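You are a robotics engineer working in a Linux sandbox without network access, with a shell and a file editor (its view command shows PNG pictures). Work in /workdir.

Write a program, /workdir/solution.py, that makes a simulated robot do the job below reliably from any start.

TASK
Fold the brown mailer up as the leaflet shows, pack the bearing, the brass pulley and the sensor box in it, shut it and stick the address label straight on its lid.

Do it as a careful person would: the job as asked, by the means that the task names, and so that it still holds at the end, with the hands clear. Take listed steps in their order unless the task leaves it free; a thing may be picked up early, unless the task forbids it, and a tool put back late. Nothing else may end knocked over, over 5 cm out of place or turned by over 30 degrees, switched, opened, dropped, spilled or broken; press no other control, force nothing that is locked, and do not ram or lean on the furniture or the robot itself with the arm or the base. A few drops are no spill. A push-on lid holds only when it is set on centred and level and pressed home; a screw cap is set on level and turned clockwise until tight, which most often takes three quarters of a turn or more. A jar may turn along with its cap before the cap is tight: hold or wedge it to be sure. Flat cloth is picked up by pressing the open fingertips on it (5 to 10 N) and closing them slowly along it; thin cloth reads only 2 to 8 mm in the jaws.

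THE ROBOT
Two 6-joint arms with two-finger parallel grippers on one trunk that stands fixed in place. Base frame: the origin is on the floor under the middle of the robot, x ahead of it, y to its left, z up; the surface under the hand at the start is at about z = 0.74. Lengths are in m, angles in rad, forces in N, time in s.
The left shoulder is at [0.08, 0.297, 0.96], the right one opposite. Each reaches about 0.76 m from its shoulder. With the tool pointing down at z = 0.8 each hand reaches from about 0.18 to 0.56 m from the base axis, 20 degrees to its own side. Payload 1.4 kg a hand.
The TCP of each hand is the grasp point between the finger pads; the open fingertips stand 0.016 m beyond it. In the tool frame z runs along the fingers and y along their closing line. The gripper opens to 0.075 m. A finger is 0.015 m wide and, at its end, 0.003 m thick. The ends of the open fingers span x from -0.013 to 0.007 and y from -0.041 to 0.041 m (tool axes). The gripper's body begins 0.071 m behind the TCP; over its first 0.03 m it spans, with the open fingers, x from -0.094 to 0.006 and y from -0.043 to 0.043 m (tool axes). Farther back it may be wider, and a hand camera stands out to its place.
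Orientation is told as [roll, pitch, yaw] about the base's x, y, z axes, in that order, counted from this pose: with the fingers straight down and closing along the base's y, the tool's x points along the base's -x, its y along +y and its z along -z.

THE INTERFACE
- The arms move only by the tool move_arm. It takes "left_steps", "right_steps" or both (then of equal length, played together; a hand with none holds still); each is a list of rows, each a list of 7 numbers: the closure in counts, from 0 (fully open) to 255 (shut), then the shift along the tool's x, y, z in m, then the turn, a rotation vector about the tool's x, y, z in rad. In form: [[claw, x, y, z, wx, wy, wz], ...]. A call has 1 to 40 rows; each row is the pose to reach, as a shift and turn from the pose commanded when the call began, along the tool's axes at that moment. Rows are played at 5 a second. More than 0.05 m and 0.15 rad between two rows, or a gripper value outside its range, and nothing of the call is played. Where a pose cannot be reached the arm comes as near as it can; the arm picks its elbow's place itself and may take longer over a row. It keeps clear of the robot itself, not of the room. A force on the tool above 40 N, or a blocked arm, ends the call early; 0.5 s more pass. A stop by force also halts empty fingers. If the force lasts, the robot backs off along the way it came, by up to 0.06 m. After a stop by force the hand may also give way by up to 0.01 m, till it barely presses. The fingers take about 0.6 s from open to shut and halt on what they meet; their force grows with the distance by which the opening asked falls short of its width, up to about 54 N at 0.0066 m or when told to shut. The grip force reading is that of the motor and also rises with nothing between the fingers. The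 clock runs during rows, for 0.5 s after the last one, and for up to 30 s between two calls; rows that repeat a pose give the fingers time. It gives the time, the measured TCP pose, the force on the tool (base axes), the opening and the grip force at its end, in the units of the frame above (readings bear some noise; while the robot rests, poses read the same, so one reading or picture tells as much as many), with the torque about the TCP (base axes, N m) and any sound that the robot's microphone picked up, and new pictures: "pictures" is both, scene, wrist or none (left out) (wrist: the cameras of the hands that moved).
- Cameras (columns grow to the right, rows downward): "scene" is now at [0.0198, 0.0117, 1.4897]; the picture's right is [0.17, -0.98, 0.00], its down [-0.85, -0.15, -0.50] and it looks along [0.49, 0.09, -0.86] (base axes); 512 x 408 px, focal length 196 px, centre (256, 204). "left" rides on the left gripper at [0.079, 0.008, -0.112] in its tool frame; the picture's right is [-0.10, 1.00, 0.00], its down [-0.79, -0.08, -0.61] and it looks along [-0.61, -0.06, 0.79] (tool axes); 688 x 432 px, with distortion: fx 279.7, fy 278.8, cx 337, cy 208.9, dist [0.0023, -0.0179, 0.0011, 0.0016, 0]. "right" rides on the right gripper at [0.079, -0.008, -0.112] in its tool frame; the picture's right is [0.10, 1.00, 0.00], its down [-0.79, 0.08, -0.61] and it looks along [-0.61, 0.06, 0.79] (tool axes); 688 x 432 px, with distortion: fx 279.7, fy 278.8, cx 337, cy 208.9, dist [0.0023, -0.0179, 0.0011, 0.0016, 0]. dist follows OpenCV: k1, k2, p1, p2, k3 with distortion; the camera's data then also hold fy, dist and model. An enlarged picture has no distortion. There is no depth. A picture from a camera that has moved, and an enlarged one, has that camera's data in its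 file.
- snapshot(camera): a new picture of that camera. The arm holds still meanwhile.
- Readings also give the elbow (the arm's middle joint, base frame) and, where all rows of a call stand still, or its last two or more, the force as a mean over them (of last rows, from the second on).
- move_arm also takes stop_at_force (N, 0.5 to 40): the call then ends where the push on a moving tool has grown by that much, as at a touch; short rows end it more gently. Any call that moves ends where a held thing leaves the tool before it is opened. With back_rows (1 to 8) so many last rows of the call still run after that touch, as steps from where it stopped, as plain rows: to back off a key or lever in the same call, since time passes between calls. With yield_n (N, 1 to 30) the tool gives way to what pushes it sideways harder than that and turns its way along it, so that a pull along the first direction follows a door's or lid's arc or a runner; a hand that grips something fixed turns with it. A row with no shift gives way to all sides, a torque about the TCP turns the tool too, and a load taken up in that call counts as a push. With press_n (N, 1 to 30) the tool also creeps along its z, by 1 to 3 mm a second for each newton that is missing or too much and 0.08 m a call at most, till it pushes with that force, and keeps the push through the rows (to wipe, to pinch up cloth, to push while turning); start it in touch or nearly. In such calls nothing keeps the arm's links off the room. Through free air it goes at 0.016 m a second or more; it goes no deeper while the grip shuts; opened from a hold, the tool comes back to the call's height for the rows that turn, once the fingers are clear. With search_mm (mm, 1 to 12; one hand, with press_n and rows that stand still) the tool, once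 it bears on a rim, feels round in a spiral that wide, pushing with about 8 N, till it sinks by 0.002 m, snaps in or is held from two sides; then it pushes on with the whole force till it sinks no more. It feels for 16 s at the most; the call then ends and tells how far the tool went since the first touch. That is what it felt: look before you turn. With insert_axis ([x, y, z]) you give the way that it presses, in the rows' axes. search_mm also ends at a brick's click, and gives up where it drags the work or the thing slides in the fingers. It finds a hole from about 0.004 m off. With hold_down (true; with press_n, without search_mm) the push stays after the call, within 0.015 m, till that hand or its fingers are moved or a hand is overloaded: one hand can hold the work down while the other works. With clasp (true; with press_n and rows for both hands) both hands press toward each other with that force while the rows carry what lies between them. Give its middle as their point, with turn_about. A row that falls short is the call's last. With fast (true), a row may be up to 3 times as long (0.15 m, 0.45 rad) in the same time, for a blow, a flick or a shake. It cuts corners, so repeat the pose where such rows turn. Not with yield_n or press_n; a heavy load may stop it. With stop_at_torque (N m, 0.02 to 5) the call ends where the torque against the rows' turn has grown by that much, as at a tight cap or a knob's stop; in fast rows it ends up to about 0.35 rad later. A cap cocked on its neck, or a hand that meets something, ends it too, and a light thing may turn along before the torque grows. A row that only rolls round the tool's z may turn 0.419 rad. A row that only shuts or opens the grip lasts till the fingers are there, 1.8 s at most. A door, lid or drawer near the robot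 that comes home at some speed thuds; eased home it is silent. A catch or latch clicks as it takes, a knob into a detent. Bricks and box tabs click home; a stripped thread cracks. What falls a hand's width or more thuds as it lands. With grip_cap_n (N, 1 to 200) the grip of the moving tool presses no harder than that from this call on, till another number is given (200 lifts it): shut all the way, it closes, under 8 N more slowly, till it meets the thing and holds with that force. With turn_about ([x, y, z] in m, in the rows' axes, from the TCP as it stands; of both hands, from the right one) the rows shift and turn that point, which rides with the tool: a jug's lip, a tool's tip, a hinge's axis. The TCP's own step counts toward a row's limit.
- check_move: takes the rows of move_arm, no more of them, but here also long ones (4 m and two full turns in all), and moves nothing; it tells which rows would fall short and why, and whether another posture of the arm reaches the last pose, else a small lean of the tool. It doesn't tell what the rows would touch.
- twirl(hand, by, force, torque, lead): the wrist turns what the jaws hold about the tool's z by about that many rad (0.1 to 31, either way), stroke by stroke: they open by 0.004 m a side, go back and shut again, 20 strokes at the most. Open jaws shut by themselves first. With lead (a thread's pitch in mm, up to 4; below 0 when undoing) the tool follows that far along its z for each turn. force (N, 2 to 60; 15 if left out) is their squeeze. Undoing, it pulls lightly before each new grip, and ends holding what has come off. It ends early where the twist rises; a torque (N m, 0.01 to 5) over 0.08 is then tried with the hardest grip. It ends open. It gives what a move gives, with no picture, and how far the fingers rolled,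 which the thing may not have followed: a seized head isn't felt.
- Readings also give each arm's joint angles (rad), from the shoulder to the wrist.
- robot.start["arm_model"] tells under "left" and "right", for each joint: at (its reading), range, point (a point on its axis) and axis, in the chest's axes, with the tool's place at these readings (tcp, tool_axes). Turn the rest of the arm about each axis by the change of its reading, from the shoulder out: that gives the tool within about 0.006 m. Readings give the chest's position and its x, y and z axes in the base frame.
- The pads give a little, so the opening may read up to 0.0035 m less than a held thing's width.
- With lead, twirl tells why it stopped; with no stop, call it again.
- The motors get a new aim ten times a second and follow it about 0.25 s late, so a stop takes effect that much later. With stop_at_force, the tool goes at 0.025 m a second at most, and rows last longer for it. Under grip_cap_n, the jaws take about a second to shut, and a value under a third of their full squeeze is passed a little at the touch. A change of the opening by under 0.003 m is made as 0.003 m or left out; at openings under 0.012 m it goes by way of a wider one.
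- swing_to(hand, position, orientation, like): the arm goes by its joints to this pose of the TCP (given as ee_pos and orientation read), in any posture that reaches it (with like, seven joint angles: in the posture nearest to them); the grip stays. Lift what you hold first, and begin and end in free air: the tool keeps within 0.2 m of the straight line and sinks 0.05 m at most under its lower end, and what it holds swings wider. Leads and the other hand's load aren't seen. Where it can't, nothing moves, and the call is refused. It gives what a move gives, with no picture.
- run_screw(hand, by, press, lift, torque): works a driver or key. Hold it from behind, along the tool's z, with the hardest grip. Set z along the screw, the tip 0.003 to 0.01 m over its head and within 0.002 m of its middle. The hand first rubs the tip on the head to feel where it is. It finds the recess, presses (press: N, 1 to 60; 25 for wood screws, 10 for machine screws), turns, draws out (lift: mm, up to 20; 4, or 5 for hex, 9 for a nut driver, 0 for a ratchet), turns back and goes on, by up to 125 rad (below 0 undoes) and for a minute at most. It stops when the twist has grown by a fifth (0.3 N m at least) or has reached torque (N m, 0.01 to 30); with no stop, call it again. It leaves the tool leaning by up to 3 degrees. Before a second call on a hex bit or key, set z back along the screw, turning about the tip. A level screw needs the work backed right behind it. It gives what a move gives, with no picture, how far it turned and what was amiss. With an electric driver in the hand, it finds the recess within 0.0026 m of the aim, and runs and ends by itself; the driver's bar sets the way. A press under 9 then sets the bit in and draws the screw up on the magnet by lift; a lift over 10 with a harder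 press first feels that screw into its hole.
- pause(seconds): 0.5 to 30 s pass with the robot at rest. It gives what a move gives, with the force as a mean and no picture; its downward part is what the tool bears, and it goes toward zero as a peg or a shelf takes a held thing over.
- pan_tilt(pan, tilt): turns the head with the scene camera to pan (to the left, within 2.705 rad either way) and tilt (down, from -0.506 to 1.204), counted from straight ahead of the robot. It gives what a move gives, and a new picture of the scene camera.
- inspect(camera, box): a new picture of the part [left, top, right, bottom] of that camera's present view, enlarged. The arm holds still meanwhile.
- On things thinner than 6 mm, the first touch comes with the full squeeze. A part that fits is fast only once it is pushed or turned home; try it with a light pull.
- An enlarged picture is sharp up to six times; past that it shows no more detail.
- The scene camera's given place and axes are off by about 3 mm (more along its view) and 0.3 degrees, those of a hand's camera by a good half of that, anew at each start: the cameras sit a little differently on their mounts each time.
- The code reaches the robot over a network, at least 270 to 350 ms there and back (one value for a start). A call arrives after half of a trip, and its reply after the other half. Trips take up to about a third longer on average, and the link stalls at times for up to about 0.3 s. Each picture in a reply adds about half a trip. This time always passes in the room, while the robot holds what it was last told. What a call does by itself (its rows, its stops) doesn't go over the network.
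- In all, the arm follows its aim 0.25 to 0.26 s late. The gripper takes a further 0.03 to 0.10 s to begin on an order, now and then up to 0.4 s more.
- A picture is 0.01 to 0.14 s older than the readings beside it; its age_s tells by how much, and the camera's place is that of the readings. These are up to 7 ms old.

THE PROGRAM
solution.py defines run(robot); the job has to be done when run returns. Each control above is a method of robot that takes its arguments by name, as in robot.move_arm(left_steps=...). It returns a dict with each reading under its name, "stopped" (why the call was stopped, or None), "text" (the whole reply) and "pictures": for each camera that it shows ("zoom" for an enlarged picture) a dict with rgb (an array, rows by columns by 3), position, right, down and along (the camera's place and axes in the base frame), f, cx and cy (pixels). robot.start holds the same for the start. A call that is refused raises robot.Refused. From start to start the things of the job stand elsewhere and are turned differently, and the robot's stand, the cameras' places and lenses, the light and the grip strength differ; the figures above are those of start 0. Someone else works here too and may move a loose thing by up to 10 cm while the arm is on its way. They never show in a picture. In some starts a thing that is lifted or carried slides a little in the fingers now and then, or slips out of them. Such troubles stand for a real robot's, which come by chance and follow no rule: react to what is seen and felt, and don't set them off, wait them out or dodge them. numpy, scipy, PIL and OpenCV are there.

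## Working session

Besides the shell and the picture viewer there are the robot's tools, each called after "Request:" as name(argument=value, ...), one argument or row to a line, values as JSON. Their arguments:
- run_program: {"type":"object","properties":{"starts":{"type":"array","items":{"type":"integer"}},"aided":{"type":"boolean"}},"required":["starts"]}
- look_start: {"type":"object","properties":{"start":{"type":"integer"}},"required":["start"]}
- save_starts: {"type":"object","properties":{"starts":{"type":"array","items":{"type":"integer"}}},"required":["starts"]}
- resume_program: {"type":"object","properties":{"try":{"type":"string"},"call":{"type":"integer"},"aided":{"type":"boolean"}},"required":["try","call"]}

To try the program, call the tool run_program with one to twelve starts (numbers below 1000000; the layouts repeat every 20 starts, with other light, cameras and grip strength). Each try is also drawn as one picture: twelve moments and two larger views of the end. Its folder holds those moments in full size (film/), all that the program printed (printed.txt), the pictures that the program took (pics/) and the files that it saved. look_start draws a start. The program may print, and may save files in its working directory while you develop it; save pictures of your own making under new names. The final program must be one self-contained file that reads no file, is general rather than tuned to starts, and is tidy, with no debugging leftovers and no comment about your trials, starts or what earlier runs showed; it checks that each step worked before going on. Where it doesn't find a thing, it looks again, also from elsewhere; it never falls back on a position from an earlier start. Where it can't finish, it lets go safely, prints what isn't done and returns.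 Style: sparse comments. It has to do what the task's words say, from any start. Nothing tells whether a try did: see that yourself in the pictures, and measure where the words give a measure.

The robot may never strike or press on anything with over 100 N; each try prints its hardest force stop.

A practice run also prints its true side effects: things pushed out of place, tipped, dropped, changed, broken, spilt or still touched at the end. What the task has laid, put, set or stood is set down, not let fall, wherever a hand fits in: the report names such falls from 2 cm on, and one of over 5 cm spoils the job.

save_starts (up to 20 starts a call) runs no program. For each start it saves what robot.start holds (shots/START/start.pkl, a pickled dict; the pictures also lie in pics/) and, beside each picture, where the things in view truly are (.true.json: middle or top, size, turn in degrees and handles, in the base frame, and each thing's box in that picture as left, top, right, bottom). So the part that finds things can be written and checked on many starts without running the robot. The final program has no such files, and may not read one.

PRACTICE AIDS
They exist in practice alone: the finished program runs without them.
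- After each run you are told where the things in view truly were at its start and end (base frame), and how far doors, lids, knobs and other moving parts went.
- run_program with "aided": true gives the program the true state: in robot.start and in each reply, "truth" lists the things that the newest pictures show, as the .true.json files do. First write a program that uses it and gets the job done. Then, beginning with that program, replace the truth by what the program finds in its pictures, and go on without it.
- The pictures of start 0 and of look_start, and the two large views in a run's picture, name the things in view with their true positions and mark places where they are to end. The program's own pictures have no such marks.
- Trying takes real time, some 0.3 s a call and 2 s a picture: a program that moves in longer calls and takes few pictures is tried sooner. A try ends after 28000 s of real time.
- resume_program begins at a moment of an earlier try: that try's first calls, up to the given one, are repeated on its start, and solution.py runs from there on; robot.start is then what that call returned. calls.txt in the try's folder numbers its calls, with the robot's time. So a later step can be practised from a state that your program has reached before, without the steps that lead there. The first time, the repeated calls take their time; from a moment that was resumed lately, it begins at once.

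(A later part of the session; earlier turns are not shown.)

```bash
cd /workdir; cat src/x_dbg.py; cat src/d_pack.py
```

```text
import sys, time, pickle, glob, os, traceback
sys.stdout = open('log.txt', 'w', buffering=1)
np.set_printoptions(linewidth=200, suppress=True)
T0 = time.time()
DBG = {'truth': {}}
TNAME = {'bearing': 'bearing', 'pulley': 'brass pulley', 'sensor box': 'sensor box', 'label': 'address label', 'stuck label': 'address label'}


def angles(r):
    ab = lambda n: ''.join(w[0] for w in n.replace('brown mailer ', '').split()) if n != 'brown mailer lid' else 'lid'
    o = ' '.join('%s=%s' % (ab(t['name']), round(t['now'], 1) if 0.25 < abs(t['now']) < 5 else round(t['now'])) for t in sorted(r.get('truth', []), key=lambda t: t['name']) if 'now' in t and abs(t['now']) > 1.9)
    return o


def truepose(r):
    T = {t['name'].replace('brown mailer ', ''): t for t in r.get('truth', [])}
    if 'brown mailer' in T:
        m = T['brown mailer']; a0 = m['yaw'] * DEG
        d = [wrap(np.arctan2(t['axis'][1], t['axis'][0]) - a0, np.pi / 2) for t in r['truth'] if 'axis' in t and abs(t['axis'][2]) < 0.05]
        d = [x for x in d if abs(x) < 0.03]
        return Box(m['centre'], a0 + (np.mean(d) if d else 0))
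    a, b = T.get('left outer wall'), T.get('right outer wall')
    if a and b and abs(a['now'] - b['now']) < 5:
        d = np.subtract(b['centre'], a['centre']); return Box(np.add(a['centre'], b['centre']) / 2, np.arctan2(d[1], d[0]))


class Counted:
    def __init__(self, robot):
        self.r, self.n, self.last, self.seen = robot, 0, robot.start, robot.start
        self.start, self.Refused = robot.start, robot.Refused

    def __getattr__(self, name):
        def call(**k):
            self.n += 1
            self.last = getattr(self.r, name)(**k)
            if self.last.get('pictures'): self.seen = self.last
            return self.last
        return call


def I(v): return ' '.join('%d' % round(x) for x in v)


def note(F, tag, *hands, look=None):
    A = F.arms
    if not isinstance(A, Arms): return
    o = '%3d [%.0f] %s:' % (A.robot.n, A.reply['time_s'], tag)
    for h in hands:
        p, R = A.pose(h); a = A.aim[h]; M = F.axes(h)
        o += ' %s(%s) e(%s) g%.0f F(%s)' % (h[0], I(M.T @ (p - F.box.centre) * 1000), I(M.T @ (p - a.p) * 1000), A.gap(h) * 1000, I(M.T @ A.force(h)))
    if 'click' in A.reply['text']: o += ' CLICK'
    if look is not None and PEEK and any(k in tag for k in PEEK):
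        F.eye.zoom(F.box.centre + F.axes(hands[0]) @ [look[0] * 0.5, look[1] * 0.5, 30] * MM, 0.13); o += ' ' + angles(A.robot.last)
    print(o)


def note_look(F, box, folds, seen, free):
    t = truepose(F.robot.seen)
    e = '' if t is None else 'err(%s %.1f)' % (I((box.centre - t.centre)[:2] * 1000), wrap(box.yaw - t.yaw) / DEG)
    print('%3d look (%s %.0f) seen %.2f %s %s | %s' % (F.robot.n, I(box.centre[:2] * 1000), box.yaw / DEG, seen, e, ' '.join('%s=%.0f' % (k, folds[k]) for k in free), angles(F.robot.seen)))


def note_thing(F, name, score, place, more=''):
    for t in F.robot.seen.get('truth', []): DBG['truth'][t['name']] = t
    t = DBG['truth'].get(TNAME[name])
    e = '' if t is None or place is None else 'err(%s%s) tilt %s' % (I((place.centre - t['centre'])[:2] * 1000), ' %.0f' % (wrap(place.yaw - t['yaw'] * DEG) / DEG) if name in ('label', 'sensor box', 'stuck label') else '', t['tilt'])
    print('%3d %s %.2f (%s) %s %s' % (F.robot.n, name, score, I(place.centre[:2] * 1000), e, more))


Folder.note, Job.note_look, Job.note_thing = note, note_look, note_thing
PEEK = ()


class Pk(pickle.Pickler):
    def persistent_id(self, o):
        if isinstance(o, Counted): return 'ROBOT'
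        return o.__name__ if isinstance(o, type) and o.__module__ == Pk.__module__ else None

    def reducer_override(self, o):
        if type(o).__module__ == Pk.__module__ and not isinstance(o, (type, Counted)) and hasattr(o, '__dict__') and not callable(o):
            d = dict(vars(o))
            if isinstance(o, Arms): d['reply'] = None
            if isinstance(o, View): d = {k: v for k, v in d.items() if k not in ('rgb', 'warmth', 'brown')}
            return type(o).__new__, (type(o),), d
        return NotImplemented


class Upk(pickle.Unpickler):
    def persistent_load(self, name):
        return DBG['robot'] if name == 'ROBOT' else globals()[name]


def staged(robot, stages, last=None):
    if ':' in last: last = dict(k.split(':') for k in last.split(',')).get(os.getcwd().split('start')[-1])
    robot = DBG['robot'] = Counted(robot)
    key = lambda r: np.r_[r['time_s'] / 200, r['left_ee_pos'], r['right_ee_pos']]
    names = [n for n, _ in stages]; k0 = 0
    try:
        if robot.start['time_s'] > 0:
            files = sorted(glob.glob('/workdir/runs/*_%s/state_*.pkl' % os.getcwd().split('_')[-1]), reverse=True)[:120]
            d, st = min(((np.linalg.norm(s[0] - key(robot.start)), s) for s in (Upk(open(f, 'rb')).load() for f in files)), key=lambda x: round(x[0], 4))
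            print('resumed', st[1], 'mismatch %.4f' % d)
            _, done, robot.n, F = st
            F.arms.reply = robot.start
            k0 = names.index(done) + 1
        else:
            F = Job(robot)
        for name, fn in stages[k0:names.index(last) + 1 if last else None]:
            fn(F)
            if robot.last is not F.arms.reply: F.arms.reply = robot.pause(seconds=0.5)
            print('== %s: call %d sim %d real %d' % (name, robot.n, F.arms.reply['time_s'], time.time() - T0))
            with open('state_%s.pkl' % name, 'wb') as f: Pk(f).dump((key(F.arms.reply), name, robot.n, F))
    except Failed as e:
        print('FAILED', e)
    except Exception:
        print(traceback.format_exc()[-900:])
    robot.pan_tilt(pan=2.5, tilt=-0.5)


def calnote(F):
    x = F.cal.x
    print('cal', [F.cal.count(h) for h in HANDS], np.round(x[:6] / DEG, 1), np.round(x[12:18] / DEG, 1), np.round(x[24:] * 1000, 1))


def placenote(F):
    print('places', {k: I([*b.centre[:2] * 1000, b.yaw / DEG]) for k, b in F.places.items()}, 'pivot', I(F.pivot[:2] * 1000), 'leaflet', I([*F.leaflet.at(0, -40)[:2] * 1000, F.leaflet.yaw / DEG]), 'edges', I([F.front * 1000, F.left * 1000]))


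STAGES = [('survey', Job.survey), ('cal', lambda F: (F.measure_arms(), calnote(F))), ('plan', lambda F: (F.choose_places(), placenote(F))),
          ('clear', Job.clear_table), ('blank', Job.place_blank), ('cal2', lambda F: (F.refine_arms(), calnote(F))),
          ('front', Job.raise_front), ('back', Job.raise_back), ('take', Job.take_front), ('ears1', lambda F: F.fold_ears('right')), ('side1', lambda F: F.fold_side('right')),
          ('swap', Job.change_hands), ('ears2', lambda F: F.fold_ears('left')), ('side2', lambda F: F.fold_side('left')), ('set', Job.set_for_packing),
          ('bearing', lambda F: F.pack('bearing')), ('pulley', lambda F: F.pack('pulley')), ('sensor', lambda F: F.pack('sensor box')),
          ('wings', Job.fold_wings), ('flap', lambda F: F.flap('right')), ('shut', Job.close_lid),
          ('shove', lambda F: (F.shove(Box((0.45, 0.02), -90 * DEG)), F.look())), ('label', Job.take_label), ('lay', Job.lay_label), ('rub', Job.rub_label)]


# ---------------------------------------------------------------- room for the hands

FINGER = ((-4, 6, 2.5, 0), (-15, 6, 4.5, 13), (-27, 6, 6.5, 26), (-45, 7, 13, 43), (-63, 8, 20, 60), (-94, 9, 25, 72))
JAWS = np.array([(x, s * t, -z) for *ends, t, z in FINGER for x in (*ends, sum(ends) / 2) for s in (-1, 1)]) * MM
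BODY = np.array([(x, y, z) for x in (68, 97) for y in (-14, 14) for z in (114, 142)] + [(x, 0, 125) for x in (20, 45)]
                + [(x, y, 98) for x in (-94, -44, 6) for y in (-43, 43)]
                + [(-44 + r * c, r * s, z) for r, z in ((29, 130), (45, 170), (45, 215)) for c, s in map(polar, range(0, 360, 45))]) * [MM, MM, -MM]
PARK = {h: Aim([0.25, 0.5 * SIDE[h], 0.99], DOWN, OPEN) for h in HANDS}


def hull(a):
    """Points on the hand."""
    return a.p + np.vstack([JAWS + np.sign(JAWS) * Y * a.gap / 2, BODY]) @ a.R.T


class Solid(Box):
    """An upright thing with a rounded rectangle for its foot; sizes are in mm."""

    def __init__(self, centre, yaw, half, radius, top):
        super().__init__(centre, yaw)
        self.half, self.radius, self.top = np.array(half) * MM, radius * MM, top * MM

    def beside(self, P):
        q = abs((P - self.centre) @ self.R)[..., :2] - self.half
        return np.linalg.norm(np.maximum(q, 0), axis=-1) + np.minimum(q.max(-1), 0) - self.radius

    def distance(self, P):
        return np.maximum(self.beside(P), P[..., 2] - TABLE - self.top).min()


TRUNK = [Solid((0, 0), 0, (152, 430), 0, 155)] + [Solid(shoulder(h), 0, (0, 0), 65, 300) for h in HANDS]


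def room(h, a, solids):
    """How much room the hand has at this aim, from the things round it, the robot and the ends of its reach."""
    P = hull(a)
    return min([(inverse(h, a.p, a.R)[1] - 0.06) / 10, P[-len(BODY):, 2].min() - TABLE - 0.005] + [s.distance(P) for s in TRUNK + solids])


def route(h, start, end, height, solids):
    """Aims that lift the hand to this height, or higher where things are in the way, and take it by its joints over the end."""
    def raised(a, height):
        return a.but(Z * max(0, TABLE + height - hull(a)[:, 2].min()), push=0 * Z, twist=0 * Z)

    def across(height):
        a, b = (inverse(h, raised(c, height).p, c.R)[0] for c in (start, end))
        return [raised(Aim(*forward(h, a + (b - a) * t)[:2], end.gap), height) for t in (0.2, 0.4, 0.6, 0.8)]

    def space(height):
        return min([0.01] + [s.distance(hull(a)) for a in across(height) for s in solids]) - height / 50

    height = max(height + np.array([0, 0.025, 0.05, 0.09]), key=space)
    return [start.but(push=0 * Z, twist=0 * Z), raised(start, height)] + across(height) + [raised(end, height)]


def moved(box, P):
    """Carries points from a mailer at the origin to this one."""
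    return box.centre + (P - TABLE * Z) @ box.R.T


def rim_points(folds):
    shapes = outlines(Box((0, 0), 0), folds)
    return np.vstack([a + (np.roll(a, -1, 0) - a) * t for a in shapes for t in (0, 1 / 3, 2 / 3)])


class Rehearsal:
    """Stands in for the arms and notes their aims, to choose a place for the mailer before the steps are taken."""

    def __init__(self, folds, *steps):
        self.aim, self.aims, self.rim = {}, {}, rim_points(folds)
        folder = Folder(self, Box((0, 0), 0))
        self.aim = {h: folder.aside(h) for h in HANDS}
        for step, h in steps:
            step(folder, h)

    def go(self, ways, **options):
        for h, way in ways.items():
            self.aims.update({(h, *np.round(a.p / 0.025), *np.round(rotvec(a.R) / 0.25)): a for a in way})
            self.aim[h] = way[-1]
        self.clicked = True

    def pose(self, h):
        return self.aim[h].p, self.aim[h].R

    def gap(self, h):
        return self.aim[h].gap

    def settle(self, *hands, **options):
        pass

    def points(self, box):
        return moved(box, np.vstack([self.rim] + [hull(a) for a in self.aims.values()]))

    def best_place(self, x, y, solids, nearest, turns=(0,)):
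        """The place nearest to x, y that leaves the hands and the mailer enough room."""
        P, best = self.points(Box((0, 0), 0)), (-np.inf, None)
        shifts = itertools.product(np.arange(-0.06, 0.051, 0.01), np.arange(-0.06, 0.11, 0.02), turns)
        for cost, dx, dy, turn in sorted((np.hypot(dx, dy / 2) / 20 + abs(turn) / 1e4, dx, dy, turn) for dx, dy, turn in shifts):
            box = Box((x + dx, y + dy), (turn - 90) * DEG)
            space = min([0.015, x + dx - nearest + 0.015] + [s.distance(moved(box, P)) + 0.004 * (s in TRUNK) for s in TRUNK + solids])
            if space - cost > best[0]:
                reach = min(inverse(key[0], moved(box, a.p), box.R @ a.R)[1] for key, a in self.aims.items())
                best = max(best, (min(space, reach / 10) - cost, box), key=lambda b: b[0])
        return best[1]


# ---------------------------------------------------------------- sliding the flat blank

NOTCHES = [(np.array([s * u, v, 0]), np.r_[polar(way), 0] * (s, 1, 0), np.cos(cone * DEG)) for s in (-1, 1)  # place, way out, width
           for u, v, way, cone in ((138, 58, 45, 40), (138, -58, -45, 40), (79, 206, 35, 30))]
MIDDLE, SWEEP = (0, 41), 0.222


def between(a, b, t):
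    """The blank part of the way from one place to another."""
    turned = Box((0, 0), a.yaw + (b.yaw - a.yaw) * t)
    return Box(a.at(*MIDDLE) * (1 - t) + b.at(*MIDDLE) * t - turned.at(*MIDDLE), turned.yaw)


def fingertip(h, p, yaw, lean):
    """The aim for a shut fingertip on the table; yaw and lean count from the line to the shoulder."""
    az = np.arctan2(*(p - shoulder(h))[1::-1])
    R = tool(az + yaw * DEG * SIDE[h], -heading(az) + 0.6 * Y * SIDE[h], lean * DEG)
    return Aim(p + Z * MM * (max(4 * R[2, 0], -6 * R[2, 0]) + 2.5 * abs(R[2, 1])), R, 0)


def glide(h, a, way):
    """Near 1 where a fingertip slides freely this way, 0 where friction makes the soft arm dig it in."""
    p, _, points, axes = forward(h, inverse(h, a.p, a.R)[0])
    J = np.cross(axes, p - points)
    give = J.T @ (J[:, 2] / STIFFNESS)
    return 1 - give @ units(way) / give[2]


def best_cage(path, solids, front):
    """Two opposite notches of the blank for the fingertips, and how to hold the hands, along these places."""
    @functools.cache
    def holds(h, k):
        at, out, _ = NOTCHES[k]
        tips, options = [path[0].at(*at + 20 * out)] + [box.at(*at) for box in path], []
        for pose in itertools.product((-40, 0, 40, 80), (-8, 0, 10, 22, 34)):
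            aims = [fingertip(h, p, *pose) for p in tips]
            free = min(glide(h, a, b.p - a.p) for a, b in zip(aims[1:], aims[2:]))
            space = min(0.02, (free - 0.25) / 15, min(p[0] for p in tips) - front - 0.01)
            if space > -0.01:
                space = min(space, *(room(h, a, solids) for a in aims))
            options.append((space - abs(pose[1] - 5) / 1e4 - abs(pose[0]) / 1e5, pose, np.array([hull(a) for a in aims])))
        return sorted(options, key=lambda o: -o[0])[:4]

    best = (-np.inf, None)
    for i, j in itertools.permutations(range(len(NOTCHES)), 2):
        line = unit(NOTCHES[i][0] - NOTCHES[j][0])
        opposed = min(line @ NOTCHES[i][1] - NOTCHES[i][2], -line @ NOTCHES[j][1] - NOTCHES[j][2])
        if opposed > 0 and min(box.R[1] @ line for box in path) > 0.2:
            for a, b in itertools.product(holds('left', i), holds('right', j)):
                apart = np.linalg.norm(a[2][:, :, None] - b[2][:, None], axis=-1).min()
                score = min(a[0], b[0], (apart - 0.04) / 2) + opposed / 100 + (a[0] + b[0]) / 10
                best = max(best, (score, {'left': (NOTCHES[i][:2], a[1]), 'right': (NOTCHES[j][:2], b[1])}), key=lambda c: c[0])
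    return best


# ---------------------------------------------------------------- the parts

SHAPES = {'bearing': ((0, 0), 23.5, 18), 'pulley': ((0, 0), 21, 26), 'sensor box': ((39, 22), 0, 26)}
PACKING = {'bearing': (42, (16, 8), (30, 16), (35, 20), (35, 29)),  # the hand's lean, then the way in the mailer
           'pulley': (23, (-4, -16), (6, -24), (33, -24), (35, -17)),
           'sensor box': (36, (-27, 0), (-27, 2))}


class Part(Solid):
    def __init__(self, name, centre, yaw=0.0):
        super().__init__(centre, yaw, *SHAPES[name])
        self.name, self.width, self.round = name, 2 * (self.half[1] + self.radius), not self.half[0]

    def grip(self, yaw, lean, roll, gap, above=0.0):
        """The aim for jaws round the part, leaning toward the camera and rolled to one side."""
        R = tool(yaw, -heading(yaw), lean * DEG) @ rot(X * roll * DEG)
        p = self.centre + R @ [2 * MM, 0, 9 * MM]
        p[2] = TABLE + above + (0.004 if self.round else 0.011) + 0.006 * abs(np.sin(lean * DEG)) + abs(roll) * 0.0003
        return Aim(p, R, gap)

    def best_grip(self, solids, leans, askew=False):
        """The room that the left hand has at best, with the yaw, lean, roll and opening for it."""
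        turns = range(0, 360, 15) if self.round else [t + k for t in (0, 180) for k in ((0, -28, 28) if askew else (0,))]
        rolls = (0, -14, 14) if askew and not self.round else (0,)
        options = []
        for turn, lean, roll, gap in itertools.product(turns, leans, rolls, (OPEN, self.width + 0.014)):
            grip, skew = (self.yaw + turn * DEG, lean, roll, gap), (not self.round and turn % 180 > 0) + (roll != 0)
            if gap == OPEN or not skew:
                space = min(room('left', self.grip(*grip, z), solids) for z in (0, 0.06))
                options.append((min(space, 0.012) + gap / 4 - abs(lean - leans[0]) / 2e4 - skew / 400 + np.cos(grip[0]) / 1e3, space, grip))
        return max(options)[1:]


def on_label(at, way, slope, gap):
    """The aim for jaws that hold the label's near end by its faces, sloping down that way and a little askew."""
    across, along = np.cross(Z, way), np.cos(slope * DEG) * way - np.sin(slope * DEG) * Z
    y, z = np.cross(across, along), polar(-30) @ (along, across)
    return Aim(at, np.column_stack([np.cross(y, z), y, z]), gap * MM)
```

View /workdir/start0/pics/000_scene.png

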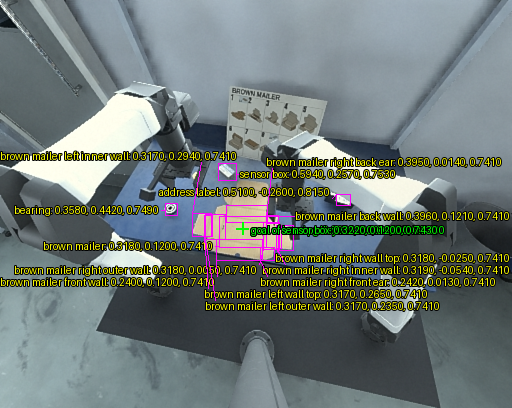

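```bash
cd /workdir; cat src/b_see.py
```

```text
# ---------------------------------------------------------------- cameras

class View:
    """A picture and the camera that took it."""

    def __init__(self, picture, card=None):
        self.rgb = np.asarray(picture['rgb'])
        self.at = np.array(picture['position'], float)
        self.R = Rotation.from_matrix(np.column_stack([picture[k] for k in ('right', 'down', 'along')])).as_matrix()
        self.f = np.array([picture['f'], picture.get('fy') or picture['f']])
        self.c = np.array([picture['cx'], picture['cy']]) - 0.5
        self.dist = picture.get('dist')
        self.size = np.array(self.rgb.shape[1::-1])
        im = cv2.GaussianBlur(self.rgb.astype(np.float32), (0, 0), 0.7)
        self.warmth = (im[..., 0] - im[..., 2]) / (im[..., 0] + im[..., 2] + 40)
        self.brown = np.clip(8 * (self.warmth + 0.15 - (card or np.percentile(self.warmth, 96))), -1, 1)

    def pixel(self, P, at=None, R=None):
        v = (P - (self.at if at is None else at)) @ (self.R if R is None else R)
        z = np.maximum(v[..., 2], 1e-3)
        x, y = v[..., 0] / z, v[..., 1] / z
        if self.dist is not None:
            k1, k2, p1, p2, k3 = self.dist
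            r = np.minimum(x * x + y * y, 2.6)
            g = 1 + r * (k1 + r * (k2 + r * k3))
            x, y = x * g + 2 * p1 * x * y + p2 * (r + 2 * x * x), y * g + p1 * (r + 2 * y * y) + 2 * p2 * x * y
        return np.stack([x, y], -1) * self.f + self.c

    def inside(self, q, margin=0):
        return ((q > margin) & (q < self.size - 1 - margin)).all(-1)

    def plan(self, image, centre, half, step):
        """The image as if seen from straight above, at the height of `centre`; rows run along x."""
        return sample(image, self.pixel(centre + grid(half, step)))

    def cast(self, P, z=TABLE):
        """Where the sight lines through these points meet a level plane."""
        return self.at + (P - self.at) * ((z - self.at[2]) / (P[..., 2:] - self.at[2]))


class Eye:
    """The head camera, turned to the table."""

    def __init__(self, robot):
        self.robot = robot
        picture = robot.pan_tilt(pan=0, tilt=1.1)['pictures']['scene']
        self.card = np.percentile(View(picture).warmth, 99.3)
        self.wide = View(picture, self.card)

    def zoom(self, centre, radius):
        q, size = self.wide.pixel(centre + radius * np.array([X, -X, Y, -Y])), self.wide.size
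        half = size * np.clip((np.ptp(q, axis=0) / size).max(), 1 / 6, 1) / 2
        mid = np.clip((q.min(0) + q.max(0)) / 2, half, size - half)
        return View(self.robot.inspect(camera='scene', box=[round(k) for k in (*mid - half, *mid + half)])['pictures']['zoom'], self.card)


def grid(half, step):
    k = np.arange(-round(half / step), round(half / step) + 1) * step
    return k[:, None, None] * X + k[:, None] * Y


def best_match(image, template, yaws, step, method):
    """The score, shift from the image's middle and yaw at which the template fits best."""
    found = []
    for yaw in yaws:
        score = cv2.matchTemplate(image, template(yaw).astype(np.float32), method)
        k = np.unravel_index(score.argmax(), score.shape)
        found.append((score[k], np.r_[k - (np.array(score.shape) - 1) / 2, 0] * step, yaw))
    return max(found, key=lambda f: f[0])


def sample(image, q):
    m = np.clip(q, -1e4, 1e4).astype(np.float32).reshape(len(q), -1, 2)
    return cv2.remap(image, m, None, cv2.INTER_LINEAR).reshape(q.shape[:-1] + image.shape[2:])


def seek_edges(view, q, n, reach):
    """Where card gives way to background along each normal."""
    d = np.arange(-reach - 2, reach + 2.01, 0.5)
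    s = sample(view.brown, q[:, None] + n[:, None] * d[None, :, None])
    sharp = np.maximum(s[:, 2:-6] - s[:, 6:-2], 0)
    k = (s[:, :-8] - s[:, 8:] + sharp).argmax(1)
    i, d = np.arange(len(k)), d[4:-4]
    found = (s[i, k] > 0.15) & (s[i, k + 8] < -0.15) & view.inside(q, reach + 3)
    w = sharp ** 2 * (abs(d[None] - d[k][:, None]) <= 2)
    return q + n * ((w * d).sum(1) / (w.sum(1) + 1e-9))[:, None], found


def robust_step(f, x, prior, scale):
    r = f(x)
    J = np.stack([(f(x + e * 1e-5) - r) / 1e-5 for e in np.eye(len(x))], 1)
    w = 1 / (1 + (r / scale) ** 2)
    H = J.T @ (J * w[:, None]) + np.diag(prior)
    return x - np.linalg.solve(H, J.T @ (w * r)), r, H


# ---------------------------------------------------------------- finding the mailer

CARD = 2.6 * MM
PANELS = {  # the panel it hangs on, the hinge's axis and place, and the outline, in mm on the flat blank
    'base': (None, X, 0, [(88.3, -51.5), (88.3, 51.5)]),
    'front': ('base', -X, 51.5, [(0, -95), (7.5, -98.5), (11.5, -105.7), (86, -105.7), (86, -51.5)]),
    'back': ('base', X, 51.5, [(86, 51.5), (86, 104.5)]),
    'lid': ('back', X, 104.5, [(78.5, 104.5), (78.5, 204.5)]),
    'flap': ('lid', X, 204.5, [(73, 204.5), (73, 231), (71.2, 239.5), (65.7, 247.4), (58, 251.7), (50, 253.2)]),
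    'front ear': ('front', -Y, 85, [(85, -103.6), (107.5, -102.3), (133.3, -87.5), (133.3, -59.5), (129.5, -55.2), (85, -55.2)]),
    'back ear': ('back', -Y, 85, [(85, 55.2), (129.5, 55.2), (133.3, 59.5), (133.3, 87.5), (107.5, 102), (85, 103.3)]),
    'wing': ('lid', -Y, 77, [(77, 107.5), (80.5, 107.5), (92.8, 112.9), (100.8, 119.5), (110.5, 131.5), (122, 150.9), (122, 183), (77, 199.7)]),
    'outer': ('base', -Y, 88.3, [(88.3, -53.6), (141.5, -53.6), (141.5, 53.6), (88.3, 53.6)]),
    'top': ('outer', -Y, 141.5, [(141.5, -49.5), (148, -49.2), (148, 49.2), (141.5, 49.5)]),
    'inner': ('top', -Y, 148, [(148, -49.2), (200.5, -46.2), (200.5, 46.2), (148, 49.2)])}


class Box:
    """A place on the table. For the mailer, u runs to its right and v toward its lid, from the middle of its base."""

    def __init__(self, centre, yaw):
        self.centre, self.yaw = np.array([centre[0], centre[1], TABLE]), yaw
        self.R = rot(Z * yaw)
        self.u, self.v = self.R[:, 0], self.R[:, 1]

    def at(self, u, v, z=0.0):
        return self.centre + self.R @ np.array([u, v, z]) * MM


def outlines(box, folds, eye=None):
    """The corners of each panel's half, on the face turned to the eye. Folds are in degrees, by panel or by hand and panel."""
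    shapes = []
    for h in HANDS:
        M, poses = box.R * [-SIDE[h], 1, 1], {None: (np.eye(3), 0 * Z)}
        for name, (parent, axis, place, corners) in PANELS.items():
            R, p = poses[parent]
            hinge, turn = place * np.cross(Z, axis), rot(axis * folds.get(f'{h} {name}', folds.get(name, 0)) * DEG)
            R, p = poses[name] = R @ turn, p + R @ (hinge - turn @ hinge)
            if axis[0]:
                corners = corners + [(0, corners[-1][1]), (0, corners[0][1])]
            P = box.centre + (np.array(corners) @ R.T[:2] + p + 1.3 * Z) @ M.T * MM
            face = M @ R[:, 2]
            shapes.append(P if eye is None else P + 1.1 * MM * face * np.sign((eye - P[0]) @ face))
    return shapes


def corners_on(P, centre, half, step):
    return np.round(((P - centre)[:, 1::-1] / step + round(half / step)) * 16).astype(np.int32)


def shadow(view, shapes, centre, half, step):
    """The part of the table round `centre` that the shapes hide from the camera."""
    mask = np.zeros((2 * round(half / step) + 1,) * 2, np.uint8)
    for P in shapes:
        cv2.fillPoly(mask, [corners_on(view.cast(P), centre, half, step)], 1, shift=4)
    return mask


class Rim:
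    """Points on those edges of the mailer that a camera sees against the background."""

    def __init__(self, view, box, folds):
        shapes = outlines(box, folds, view.at)
        a, b = self.ends(shapes)
        length = np.linalg.norm(b - a, axis=1)
        counts = np.where(length > 0.009, length // 0.005, 0).astype(int)
        self.edge = np.repeat(np.arange(len(a)), counts)
        self.share = np.concatenate([0.5 + (1 - 0.005 / d) * ((np.arange(n) + 0.5) / n - 0.5) for d, n in zip(length, counts) if n])[:, None]
        P = self.points(shapes)
        ahead = P + ((b - a) / (length[:, None] + 1e-9))[self.edge] * MM
        flat, across = view.cast(P), units(np.cross(view.cast(ahead) - view.cast(P), Z))
        mask = shadow(view, shapes, box.centre, 0.5, MM).astype(np.float32)
        side = sum(sample(mask, (flat - box.centre + k * across)[:, 1::-1] / MM + 500) * -np.sign(k) for k in (-0.004, -0.002, 0.002, 0.004))
        q = view.pixel(P)
        n = units((view.pixel(ahead) - q)[:, ::-1] * [1, -1])
        n *= np.sign(side * (n * (view.pixel(flat + across * MM) - q)).sum(1))[:, None]
        keep = (abs(side) > 1.8) & view.inside(q, 6)
        self.edge, self.share, self.normal = self.edge[keep], self.share[keep], n[keep]

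    def ends(self, shapes):
        return np.vstack(shapes), np.vstack([np.roll(s, -1, 0) for s in shapes])

    def points(self, shapes):
        a, b = self.ends(shapes)
        return a[self.edge] + (b - a)[self.edge] * self.share


def search_mailer(view, guess, folds, reach, turn):
    """The place near the guess where the brown patch has the mailer's shape."""
    step, half = 0.004, 0.28

    def template(yaw):
        mask = shadow(view, outlines(Box(guess.centre, yaw), folds), guess.centre, half, step)
        return 2.0 * mask - cv2.dilate(mask, np.ones((9, 9))) - 0.7 * cv2.erode(mask, np.ones((9, 9)))

    image = view.plan(view.brown, guess.centre, half + reach, step)
    _, shift, yaw = best_match(image, template, guess.yaw + np.arange(-turn, turn + 1, 3) * DEG, step, cv2.TM_CCORR)
    return Box(guess.centre + shift, wrap(yaw))


def scan_folds(view, box, folds, free):
    """The angles of the free folds that match the brown patch best; in doubt they stay as they were expected."""
    def match(name, angle):
        mask = np.zeros(view.brown.shape, np.uint8)
        for P in outlines(box, {**folds, name: angle}):
            cv2.fillPoly(mask, [np.round(view.pixel(P) * 16).astype(np.int32)], 1, shift=4)
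        return (view.brown * mask).sum() - 3 * abs(angle - folds.get(name, 0))

    for name in free:
        folds = {**folds, name: max(range(0, 111, 3), key=lambda angle: match(name, angle))}
    return folds


def fit_mailer(view, box, folds, free=()):
    """Fits the place and the free folds to the edges seen; also gives the share of the edges that were found."""
    def state(x):
        return Box(box.centre[:2] + x[:2], box.yaw + x[2]), {**folds, **{k: folds.get(k, 0) + a / DEG for k, a in zip(free, x[3:])}}

    x = np.zeros(3 + len(free))
    for reach in (12, 10, 8, 6, 4, 3, 3):
        rim = Rim(view, *state(x))

        def pixels(x):
            return view.pixel(rim.points(outlines(*state(x), view.at)))

        seen, ok = seek_edges(view, pixels(x), rim.normal, reach)
        if ok.sum() < 15:
            return box, folds, 0.0
        for _ in range(2):
            x, r, _ = robust_step(lambda x: ((pixels(x) - seen) * rim.normal).sum(1)[ok], x, [1e4, 1e4, 300] + [60] * len(free), reach / 4)
    return *state(x), (abs(r) < 1.5).sum() / len(ok)


def place_camera(view, box, span):
    """A hand camera's true place, from the outline of the flat blank."""
    shapes = outlines(box, {}, view.at)
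    rim, view = Rim(view, box, {}), copy.copy(view)
    P = rim.points(shapes)
    if len(P) < 25:
        return None

    def match(R):
        q = view.pixel(P, R=R)
        return (sample(view.brown, q - 5 * rim.normal) - sample(view.brown, q + 5 * rim.normal)).sum()

    turns = np.arange(-span, span + 0.1)
    at, R = view.at, max((view.R @ rot(np.array([a, b, c]) * DEG) for a in turns for b in turns for c in (-3, 0, 3)), key=match)
    x = np.zeros(6)
    for reach in (12, 10, 8, 6, 4, 3, 3):
        view.at, view.R = at + x[:3], rot(x[3:]) @ R
        rim = Rim(view, box, {})
        P = rim.points(shapes)
        seen, ok = seek_edges(view, view.pixel(P), rim.normal, reach)
        if ok.sum() < 25:
            return None
        for _ in range(3):
            x, r, H = robust_step(lambda x: ((view.pixel(P, at + x[:3], rot(x[3:]) @ R) - seen) * rim.normal).sum(1)[ok],
                                  x, [1e3] * 3 + [10] * 3, reach / 5)
    return (at + x[:3], rot(x[3:]) @ R, np.linalg.inv(H)) if np.median(abs(r)) < 0.5 else None


class Calibration:
    """Fits both arms' joint errors, their cameras' seats and the head camera's offset to the places found for the hand cameras."""
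    SPREAD = np.array(([0.05] * 6 + [0.0015] * 3 + [0.003] * 3) * 2 + [0.005, 0.005, 0.002])

    def __init__(self, arms):
        self.arms, self.shots, self.x = arms, [], np.zeros(27)

    def camera(self, h, q, place, axes, x):
        own = x[12 * HANDS.index(h):]
        p, R = forward(h, q + own[:6])[:2]
        return p + R @ (place + own[6:9]) + x[24:], R @ rot(own[9:12]) @ axes

    def mount(self, h, view):
        p, R = self.arms.read(h)
        return h, self.arms.joints(h), R.T @ (view.at - p), R.T @ view.R

    def correct(self, h, view):
        view.at, view.R = self.camera(*self.mount(h, view), self.x)
        return view

    def count(self, h):
        return sum(shot[0][0] == h for shot in self.shots)

    def add(self, h, view, box):
        mount = self.mount(h, view)
        fit = place_camera(self.correct(h, view), box, 3 if self.count(h) > 1 else 7)
        if fit is None:
            return
        spread = fit[2] * 0.1 + np.diag([0.001 ** 2] * 3 + [0.0035 ** 2] * 3)
        self.shots.append((mount, fit[0], fit[1], np.linalg.cholesky(np.linalg.inv(spread)).T))

        def miss(x):
            out = [x / self.SPREAD]
            for m, at, R, weight in self.shots:
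                p, Q = self.camera(*m, x)
                out.append(weight @ np.r_[p - at, rotvec(Q @ R.T)])
            return np.concatenate(out)

        self.x = least_squares(miss, self.x, loss='soft_l1', f_scale=2.0, x_scale=self.SPREAD).x
        self.arms.offset, self.arms.shift = {'left': self.x[:6], 'right': self.x[12:18]}, self.x[24:]


# ---------------------------------------------------------------- finding the other things

BLUE, WHITE, GREY, DARK, BRASS, BROWN = np.array([(85, 105, 150), (235, 235, 235), (95, 100, 105), (25, 25, 30), (240, 215, 95), (215, 175, 125)])
PRINT = [(WHITE, 26, 39, 0, 0, 0, 0, 0), (WHITE * 0.6, 18, 5.5, 0, 0, 29.5, 0, 0), (WHITE * 0.8, 22, 3, 0, 0, 17, 0, 0), (WHITE * 0.7, 18, 6, 0, 0, -23, 0, 0)]
LOOKS = {  # the top's height, half the pattern's width, and its patches: colour, half sizes, rounding, middle, depths (mm)
    'bearing': (18, 30, [((DARK + BLUE) / 2, 0, 0, 23.2, 0, 0, 0, 18), (WHITE, 0, 0, 23.2, 0, 0, 0, 0), (GREY, 0, 0, 19, 0, 0, 0, 0),
                         (WHITE, 0, 0, 13.2, 0, 0, 0, 0), (DARK, 0, 0, 9.6, 0, 0, 0, 0)]),
    'pulley': (26, 30, [(BRASS * 0.6, 0, 0, 21, 0, 0, 8, 26), (BRASS, 0, 0, 21, 0, 0, 8, 8), (BRASS * 0.7, 0, 0, 12, 0, 0, 0, 8),
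                        (BRASS, 0, 0, 12, 0, 0, 0, 0), (DARK, 0, 0, 4.8, 0, 0, 0, 0)]),
    'sensor box': (26, 48, [(GREY * 1.2, 39, 22, 0, 0, 0, 0, 26), (WHITE, 39, 22, 0, 0, 0, 0, 0), (BLUE * 1.1, 39, 9, 0, 0, 13, 0, 0),
                            ((BLUE + WHITE) / 2, 33, 5.5, 0, 0, 13, 0, 0), (WHITE * 0.7, 18, 4, 0, -14, -13, 0, 0)]),
    'label': (75, 58, [((GREY + DARK) / 2, 59, 53, 0, 0, 47, 0, 75), (GREY, 59, 53, 0, 0, 47, 0, 0), (WHITE * 0.8, 50, 4, 0, 0, -12, 0, 0), *PRINT]),
    'stuck label': (54, 46, [(BROWN, 70, 70, 0, 0, 0, 0, 0), *PRINT])}
LEAFLET = 0.19


def spot(view, name, centre, reach, step, yaws, packed=False):
    """How well, where and at what yaw the thing's pattern fits best within this reach of the centre."""
    top, half, patches = LOOKS[name]
    centre = np.r_[centre[:2], TABLE + top * MM + CARD * packed]
    slant = (view.at - centre) / (view.at - centre)[2]
    ring = np.array([heading(a) for a in (np.arange(24) + 0.5) * 15 * DEG])

    def template(yaw):
        image = np.full(grid(half * MM, step).shape, BROWN * 0.7 if packed else BLUE, np.uint8).repeat(3, 0).repeat(3, 1)
        for colour, a, b, radius, u, v, *depths in patches:
            P = (ring * radius + np.sign(ring) * (a, b, 0) + (u, v, 0)) @ rot(Z * yaw).T
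            corners = corners_on(np.vstack([P + depth * slant for depth in depths]) * MM, 0, len(image) // 2 * step / 3, step / 3)
            cv2.fillConvexPoly(image, cv2.convexHull(corners), colour.tolist(), shift=4)
        return cv2.GaussianBlur(image, (0, 0), 1.5)[1::3, 1::3]

    image = view.plan(view.rgb.astype(np.float32), centre, half * MM + reach, step)
    score, shift, yaw = best_match(image, template, yaws, step, cv2.TM_CCOEFF_NORMED)
    return score, Box(centre + shift, wrap(yaw))


def find_leaflet(view):
    """The middle of the leaflet's foot, with v pointing behind it."""
    step, half, centre = 0.004, 0.24, np.array([0.68, 0, TABLE])

    def template(yaw):
        u, v, _ = np.moveaxis(grid(half, step) @ rot(Z * yaw), -1, 0)
        paper = (abs(u) < LEAFLET) & (v > 0) & (v < 0.03)
        frame = (abs(u) < LEAFLET + 0.03) & (abs(v) < 0.03) & ~paper
        return paper / paper.sum() - frame / frame.sum()

    rgb = view.rgb.astype(np.float32)
    image = view.plan(np.minimum(rgb[..., 0], rgb[..., 2]) - abs(rgb[..., 0] - rgb[..., 2]), centre, half + 0.25, step)
    _, shift, yaw = best_match(image, template, np.arange(-120, -59, 2) * DEG, step, cv2.TM_CCORR)
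    return Box(centre + shift, yaw)


def table_edge(view, start, way):
    """How far from the start the blue table top can be seen to reach that way."""
    k = np.arange(0, 0.35, 0.002)
    P = start + k[:, None, None] * way + np.arange(-0.15, 0.15, 0.005)[:, None] * np.cross(Z, way) * (1 + 2 * abs(way[0]))
    blue = np.percentile(-sample(view.warmth, view.pixel(P)), 70, axis=1)
    return start + way * k[np.flatnonzero(blue < 0.6 * np.median(blue[:30])).min(initial=len(k) - 1)]
```

```bash
cd /workdir; ./lg 086_start49 '' | cut -c1-230 | sed -n 18,90p; cat dev/model.py | head -80
```

```text
 30 [82] lifted: l(174 209 42) e(0 0 0) g46 F(0 -1 -2)
 32 [94] parked [0.32 0.36] True: l(496 240 42) e(-1 0 0) g46 F(1 -2 -1)
 35 bearing 0.93 (323 347) err(-2 2) tilt 0 
 35 pulley 0.80 (442 345) err(-2 3) tilt 0 
 35 sensor box 0.81 (231 258) err(-2 2 0) tilt 0 
== clear: call 36 sim 105 real 262
 38 look (269 -189 -70) seen 0.79 err(0 2 0.5) | 
 38 [108] cage 24 turn -20 of -20 [(array([-138, 58]), (0, 0)), (array([138, -58]), (0, -8))]:
 41 [120] landed: l(153 71 0) e(0 -1 0) g0 F(1 0 4) r(152 -73 7) e(-1 -1 6) g0 F(-1 1 11)
 42 [122] seated: l(140 62 0) e(2 4 0) g0 F(4 2 4) r(137 -61 7) e(-1 -3 0) g0 F(2 -3 3)
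 43 [128] slid: l(285 245 -1) e(1 -15 -1) g0 F(3 -2 5) r(-48 53 10) e(18 -1 7) g0 F(4 3 7)
 44 [129] trimmed: l(284 254 -1) e(1 -18 -1) g0 F(3 -4 5) r(-54 51 10) e(24 -4 7) g0 F(8 -1 6)
 47 look (351 15 -88) seen 0.90 err(-1 2 0.1) | 
== blank: call 48 sim 138 real 318
cal [6, 6] [-1.2 1.9 -3. 5.5 1.4 -0.5] [ 1.3 -1.4 1.9 -2.4 -0.9 0.1] [2. 0.2 0.9]
== cal2: call 51 sim 150 real 347
 53 look (351 15 -88) seen 0.85 err(-1 2 0.1) front=2 right front ear=0 | 
 55 [168] edge: r(96 -69 12) e(-2 0 -1) g70 F(6 -1 -1) l(41 -24 2) e(5 0 -4) g0 F(-1 0 22)
 57 [177] ear pinched: r(96 -88 17) e(0 0 2) g2 F(0 1 0) l(41 -24 2) e(5 0 -4) g0 F(-1 1 23)
 58 [180] lifted: r(94 -58 41) e(-3 4 1) g3 F(4 -7 -4) l(41 -24 4) e(5 0 -2) g0 F(0 1 26)
 61 look (352 17 -87) seen 0.65 err(-1 3 0.2) front=18 right front ear=26 | fw=20 rfe=25
 62 [192] pushed: r(70 -36 39) e(-2 8 3) g34 F(-2 -2 -5) l(40 -23 2) e(5 2 -4) g0 F(0 1 22)
 63 [194] gripped: r(72 -52 33) e(0 5 1) g3 F(-2 0 0) l(39 -23 2) e(5 2 -4) g0 F(-1 -1 23)
 65 [200] bent: r(70 -21 30) e(-2 6 9) g3 F(0 0 9)
 66 [204] released: r(74 -60 79) e(2 -4 -3) g30 F(0 0 -1)
 68 look (354 14 -87) seen 0.92 err(-1 2 -0.0) front=69 right front ear=27 | rfe=4.9
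== front: call 69 sim 210 real 480
 71 [220] edge: r(78 170 17) e(-9 -1 -1) g70 F(5 -1 -1) l(59 145 -2) e(4 -5 -8) g0 F(0 1 20)
 73 [229] wing pinched: r(91 163 24) e(-2 -1 3) g2 F(0 1 1) l(59 146 -2) e(4 -4 -8) g0 F(-1 0 20)
 76 [247] moved: r(94 122 83) e(2 -4 -2) g3 F(0 -2 0) l(135 -6 -2) e(3 -1 -6) g0 F(0 1 23)
 77 [251] wall 136: r(110 -13 79) e(12 4 -6) g3 F(0 3 2) l(135 -6 -1) e(3 -1 -6) g0 F(-1 1 23) rfe=4.9 rlw=-23
 80 [259] wall 147 r 47 force 7.0: r(106 -20 78) e(8 2 -2) g3 F(2 0 2) l(48 13 32) e(3 -5 0) g0 F(-1 4 8) bw=139 lbe=-6 lid=-2.5 rbe=-6 rfe=5 rlw=-24
 82 [261] wall 152 r 48 force 8.5: r(106 -23 74) e(8 5 4) g3 F(5 -3 9) l(48 10 29) e(3 -3 5) g0 F(0 4 11) bw=143 lbe=-12 lid=-4.5 rbe=-12 rfe=5 rlw=-23
 86 [270] released: r(134 28 140) e(1 2 -4) g30 F(0 2 0) l(167 -21 109) e(2 -1 -3) g0 F(0 1 0)
 88 look (364 30 -97) seen 0.86 err(-2 3 0.1) back=79 lid=4 right wing=6 | rfe=5 rlw=3.1
== back: call 89 sim 276 real 611
 91 look (399 29 -91) seen 0.71 err(-1 3 0.5) back=77 lid=4 | bw=79 fw=88 rfe=5
== take: call 92 sim 287 real 631
 94 [293] ear over: r(89 19 25) e(4 2 0) g0 F(1 0 0)
 95 [295] ear free: r(144 23 72) e(0 -2 -4) g0 F(0 3 -4)
 97 [302] ear over: r(53 -43 19) e(1 -10 -3) g0 F(2 1 0)
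 98 [304] ear free: r(140 -20 69) e(2 -1 -1) g0 F(-1 1 -2)
100 [309] ear over: r(49 52 39) e(-2 15 12) g0 F(1 0 1)
101 [311] ear free: r(143 23 73) e(4 1 -4) g0 F(-1 2 -1)
103 look (399 29 -91) seen 0.67 err(-1 3 0.5) back=64 lid=1 right wing=4 | bw=65 fw=89 rfe=87
105 [322] ear down: r(86 23 34) e(1 -2 0) g2 F(0 -1 15)
106 [325] let go: r(87 -4 81) e(2 -1 -5) g30 F(-1 2 -1)
108 look (399 28 -91) seen 0.63 err(-1 2 -0.0) back=77 lid=-0 right wing=3 | bw=77 fw=89 rlw=3.1
== ears1: call 109 sim 331 real 753
111 [339] edge: r(162 -30 13) e(-4 -2 -2) g71 F(3 0 -1) l(60 -53 23) e(3 -6 -6) g2 F(0 -1 18)
112 [342] top bent: r(79 -28 42) e(9 -1 0) g71 F(3 -1 1) fw=89 rbe=85 rfe=87 riw=27 rwt=107
114 [345] top free: r(166 -22 113) e(1 -2 0) g74 F(0 -1 -1)
115 look (400 28 -90) seen 0.54 err(-1 2 0.2) right top=42 | bw=77 fw=89 riw=12 rlw=3.0 rwt=55
117 [355] side up: r(58 -27 74) e(-3 -3 1) g75 F(3 -2 1)
119 [362] squeezed: r(84 -18 25) e(-1 2 2) g8 F(-2 1 1)
120 [364] rolled: r(90 -21 23) e(-3 -1 0) g14 F(2 -2 16) fw=89 rbe=90 rfe=90 riw=115 row=90 rwt=64
126 [376] top pressed: r(80 -9 53) e(-2 -3 -5) g0 F(-2 0 28) fw=89 rbe=96 rfe=87 riw=71 rlw=3.0 row=57 rwt=47
132 [388] top pressed: r(76 -9 53) e(-2 -3 -5) g0 F(-4 0 27) fw=89 rbe=99 rfe=87 riw=72 rlw=3.0 row=58 rwt=47
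137 [398] top pressed: r(87 -10 52) e(1 -4 -6) g0 F(0 1 27) fw=89 rbe=92 rfe=87 riw=73 rlw=3.0 row=54 rwt=47
141 [408] squeezed: r(73 -17 57) e(-12 3 34) g0 F(1 -4 19)
142 [410] rolled: r(79 -20 51) e(-13 0 28) g0 F(-5 -5 28) fw=88 rbe=137 rfe=87 riw=60 rlw=3.0 row=70 rwt=58
146 [420] top pressed: r(81 -11 52) e(-1 -5 -6) g0 F(-2 1 27) fw=88 rbe=93 rfe=87 riw=72 rlw=3.0 row=56 rwt=47
150 [429] top pressed: r(68 -10 52) e(-10 -4 -6) g0 F(-4 0 28) fw=88 rbe=138 rfe=88 riw=72 rlw=2.9 row=73 rwt=46
155 [439] top pressed: r(85 -11 52) e(-1 -5 -6) g0 F(-1 1 28) fw=88 rbe=93 rfe=87 riw=73 rlw=2.9 row=55 rwt=46
159 [449] squeezed: r(98 -19 43) e(13 1 20) g19 F(1 -5 14)
FAILED a side wall does not latch
"""Offline clearance checker."""
from scipy.spatial import ConvexHull
def _box(x,y,h): return [(a,b,c) for a in x for b in y for c in h]
def _cyl(c,axis,r,l0,l1,n=10):
    axis=unit(axis); e=unit(np.cross(axis,[0.3,0.5,0.8])); f=np.cross(axis,e)
    return np.array([np.array(c)+axis*l+r*(e*np.cos(t)+f*np.sin(t)) for l in (l0,l1) for t in np.linspace(0,2*np.pi,n,endpoint=False)])
def hand_parts(h,a):
    g=a.gap*500; parts={}
    for s in (-1,1):
        L=[((-4,6),2.5,0),((-27,6),6.5,26),((-63,8),20,60),((-94,9),25,69),((-94,9),25,76)]
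        for k in range(4):
            parts['f%d%+d'%(k,s)]=sum([_box(x,(s*g,s*(g+t)),(hh,)) for x,t,hh in L[k:k+2]],[])
    parts['body']=_box((-94,6),(-43,43),(76,98))
    parts['motor']=_cyl((-44,0,0),(0,0,1),29,98,210)
    parts['cam']=_box((68,97),(-14,14),(114,142))
    parts['stalk']=_box((-20,70),(-4,4),(120,130))
    out={k:a.p+(np.array(v,float)*[1,1,-1]*MM)@a.R.T for k,v in parts.items()}
    q=inverse(h,a.p,a.R)[0]; _,_,P,ax=forward(h,q)
    out['j5']=_cyl(P[4],ax[4],0.033,-0.04,0.085)
    out['link']=_cyl(P[3],P[4]-P[3],0.04,-0.03,0.09)
    out['fore']=_cyl(P[2],P[3]-P[2],0.045,0,0.25)
    return out
def hull_points(V,step=0.006):
    H=ConvexHull(V); out=[V]
    for s in H.simplices:
        for i in range(3):
            a,b=V[s[i]],V[s[(i+1)%3]]; n=int(np.linalg.norm(b-a)/step)
            if n: out.append(a+(b-a)*np.linspace(0,1,n+2)[1:-1,None])
    return np.vstack(out)
def sdist(V,P):
    E=ConvexHull(V).equations
    return (P@E[:,:3].T+E[:,3]).max(1).min()
def fill(poly,step=3.0):
    poly=np.array(poly,np.float32); lo,hi=poly.min(0),poly.max(0)
    G=[(x,y) for x in np.arange(lo[0],hi[0],step*1.5) for y in np.arange(lo[1],hi[1],step*1.5) if cv2.pointPolygonTest(poly,(float(x),float(y)),False)>=0]
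    for a,b in zip(poly,np.roll(poly,-1,0)):
        G+=[a+(b-a)*t for t in np.linspace(0,1,int(np.linalg.norm(b-a)/step)+2)]
    return np.c_[np.array(G),np.full(len(G),1.3)]
def _m(p,su,sv): return [(u*su,v*sv) for u,v in p]
_ear=[(85,55.2),(129.5,55.2),(133.3,59.5),(133.3,87.5),(107.5,102),(85,103.5)]
_wing=[(77,107.5),(80.5,107.5),(92.8,112.9),(100.8,119.5),(110.5,131.5),(122,150.9),(122,183),(77,199)]
def _rect(u0,u1,v0,v1): return [(u0,v0),(u1,v0),(u1,v1),(u0,v1)]
PAN={'front':(None,(0,-51.5),(-1,0),_rect(-86,86,-105.7,-51.5)),'back':(None,(0,51.5),(1,0),_rect(-86,86,51.5,104.5)),
     'lid':('back',(0,104.5),(1,0),_rect(-78,78,104.5,204.5)),'flap':('lid',(0,204.5),(1,0),[(-73,204.5),(73,204.5),(73,235),(58,252),(-58,252),(-73,235)])}
for n,s in (('r',1),('l',-1)):
    PAN[n+'fe']=('front',(85*s,0),(0,-s),_m(_ear,s,-1)); PAN[n+'be']=('back',(85*s,0),(0,-s),_m(_ear,s,1))
    PAN[n+'wing']=('lid',(77*s,0),(0,-s),_m(_wing,s,1))
    PAN[n+'out']=(None,(88.3*s,0),(0,-s),_m(_rect(88.3,141.5,-53.5,53.5),s,1))
    PAN[n+'top']=(n+'out',(141.5*s,0),(0,-s),_m(_rect(141.5,148,-50,50),s,1))
    PAN[n+'in']=(n+'top',(148*s,0),(0,-s),_m(_rect(148,200.5,-48,48),s,1))
PTS={k:fill(v[3]) for k,v in PAN.items()}
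def panels(box,ang):
    out={}
    for k in PAN:
        P=PTS[k]; j=k
        while j:
            par,c,ax,_=PAN[j]; c=np.array([*c,1.3])
            P=(P-c)@rot(np.array([*ax,0])*ang.get(j,0)*DEG).T+c; j=par
        out[k]=box.centre+P@box.R.T*MM
    return out
class Mock(Arms):
    def __init__(self,box):
        self.box=box; self.aim={h:PARK[h] for h in HANDS}; self.ang={}; self.skip=(); self.log=[]; self.rows_n=0
        self.shift=np.zeros(3); self.offset={h:np.zeros(6) for h in HANDS}; self.trim={h:np.zeros(6) for h in HANDS}; self.sent={h:self.command(h,PARK[h]) for h in HANDS}
        self.every=2
    def pose(self,h): return self.aim[h].p,self.aim[h].R
    def gap(self,h): return self.aim[h].gap
    def settle(self,*a,**k): pass
    def go(self,ways,step=0.035,turn=0.135,pictures='none',**o):
        rows=self.plan(ways,step,turn); n=max(map(len,rows.values())); self.rows_n+=n+4.5
        pan=panels(self.box,self.ang); res={}
        def rec(key,val,what):
            if val<res.get(key,(9e9,))[0]: res[key]=(val,what)
        for i in range(n):
            for h,r in rows.items():
                a,q,Q=r[min(i,len(r)-1)]; self.aim[h]=a; self.sent[h]=(q,Q)
                rec(h[0]+' reach',min(inverse(h,q,Q)[1],inverse(h,a.p,a.R)[1])*100,'')
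            if i%self.every and i!=n-1: continue
            parts={h:hand_parts(h,self.aim[h]) for h in HANDS}
            for h in rows:
```

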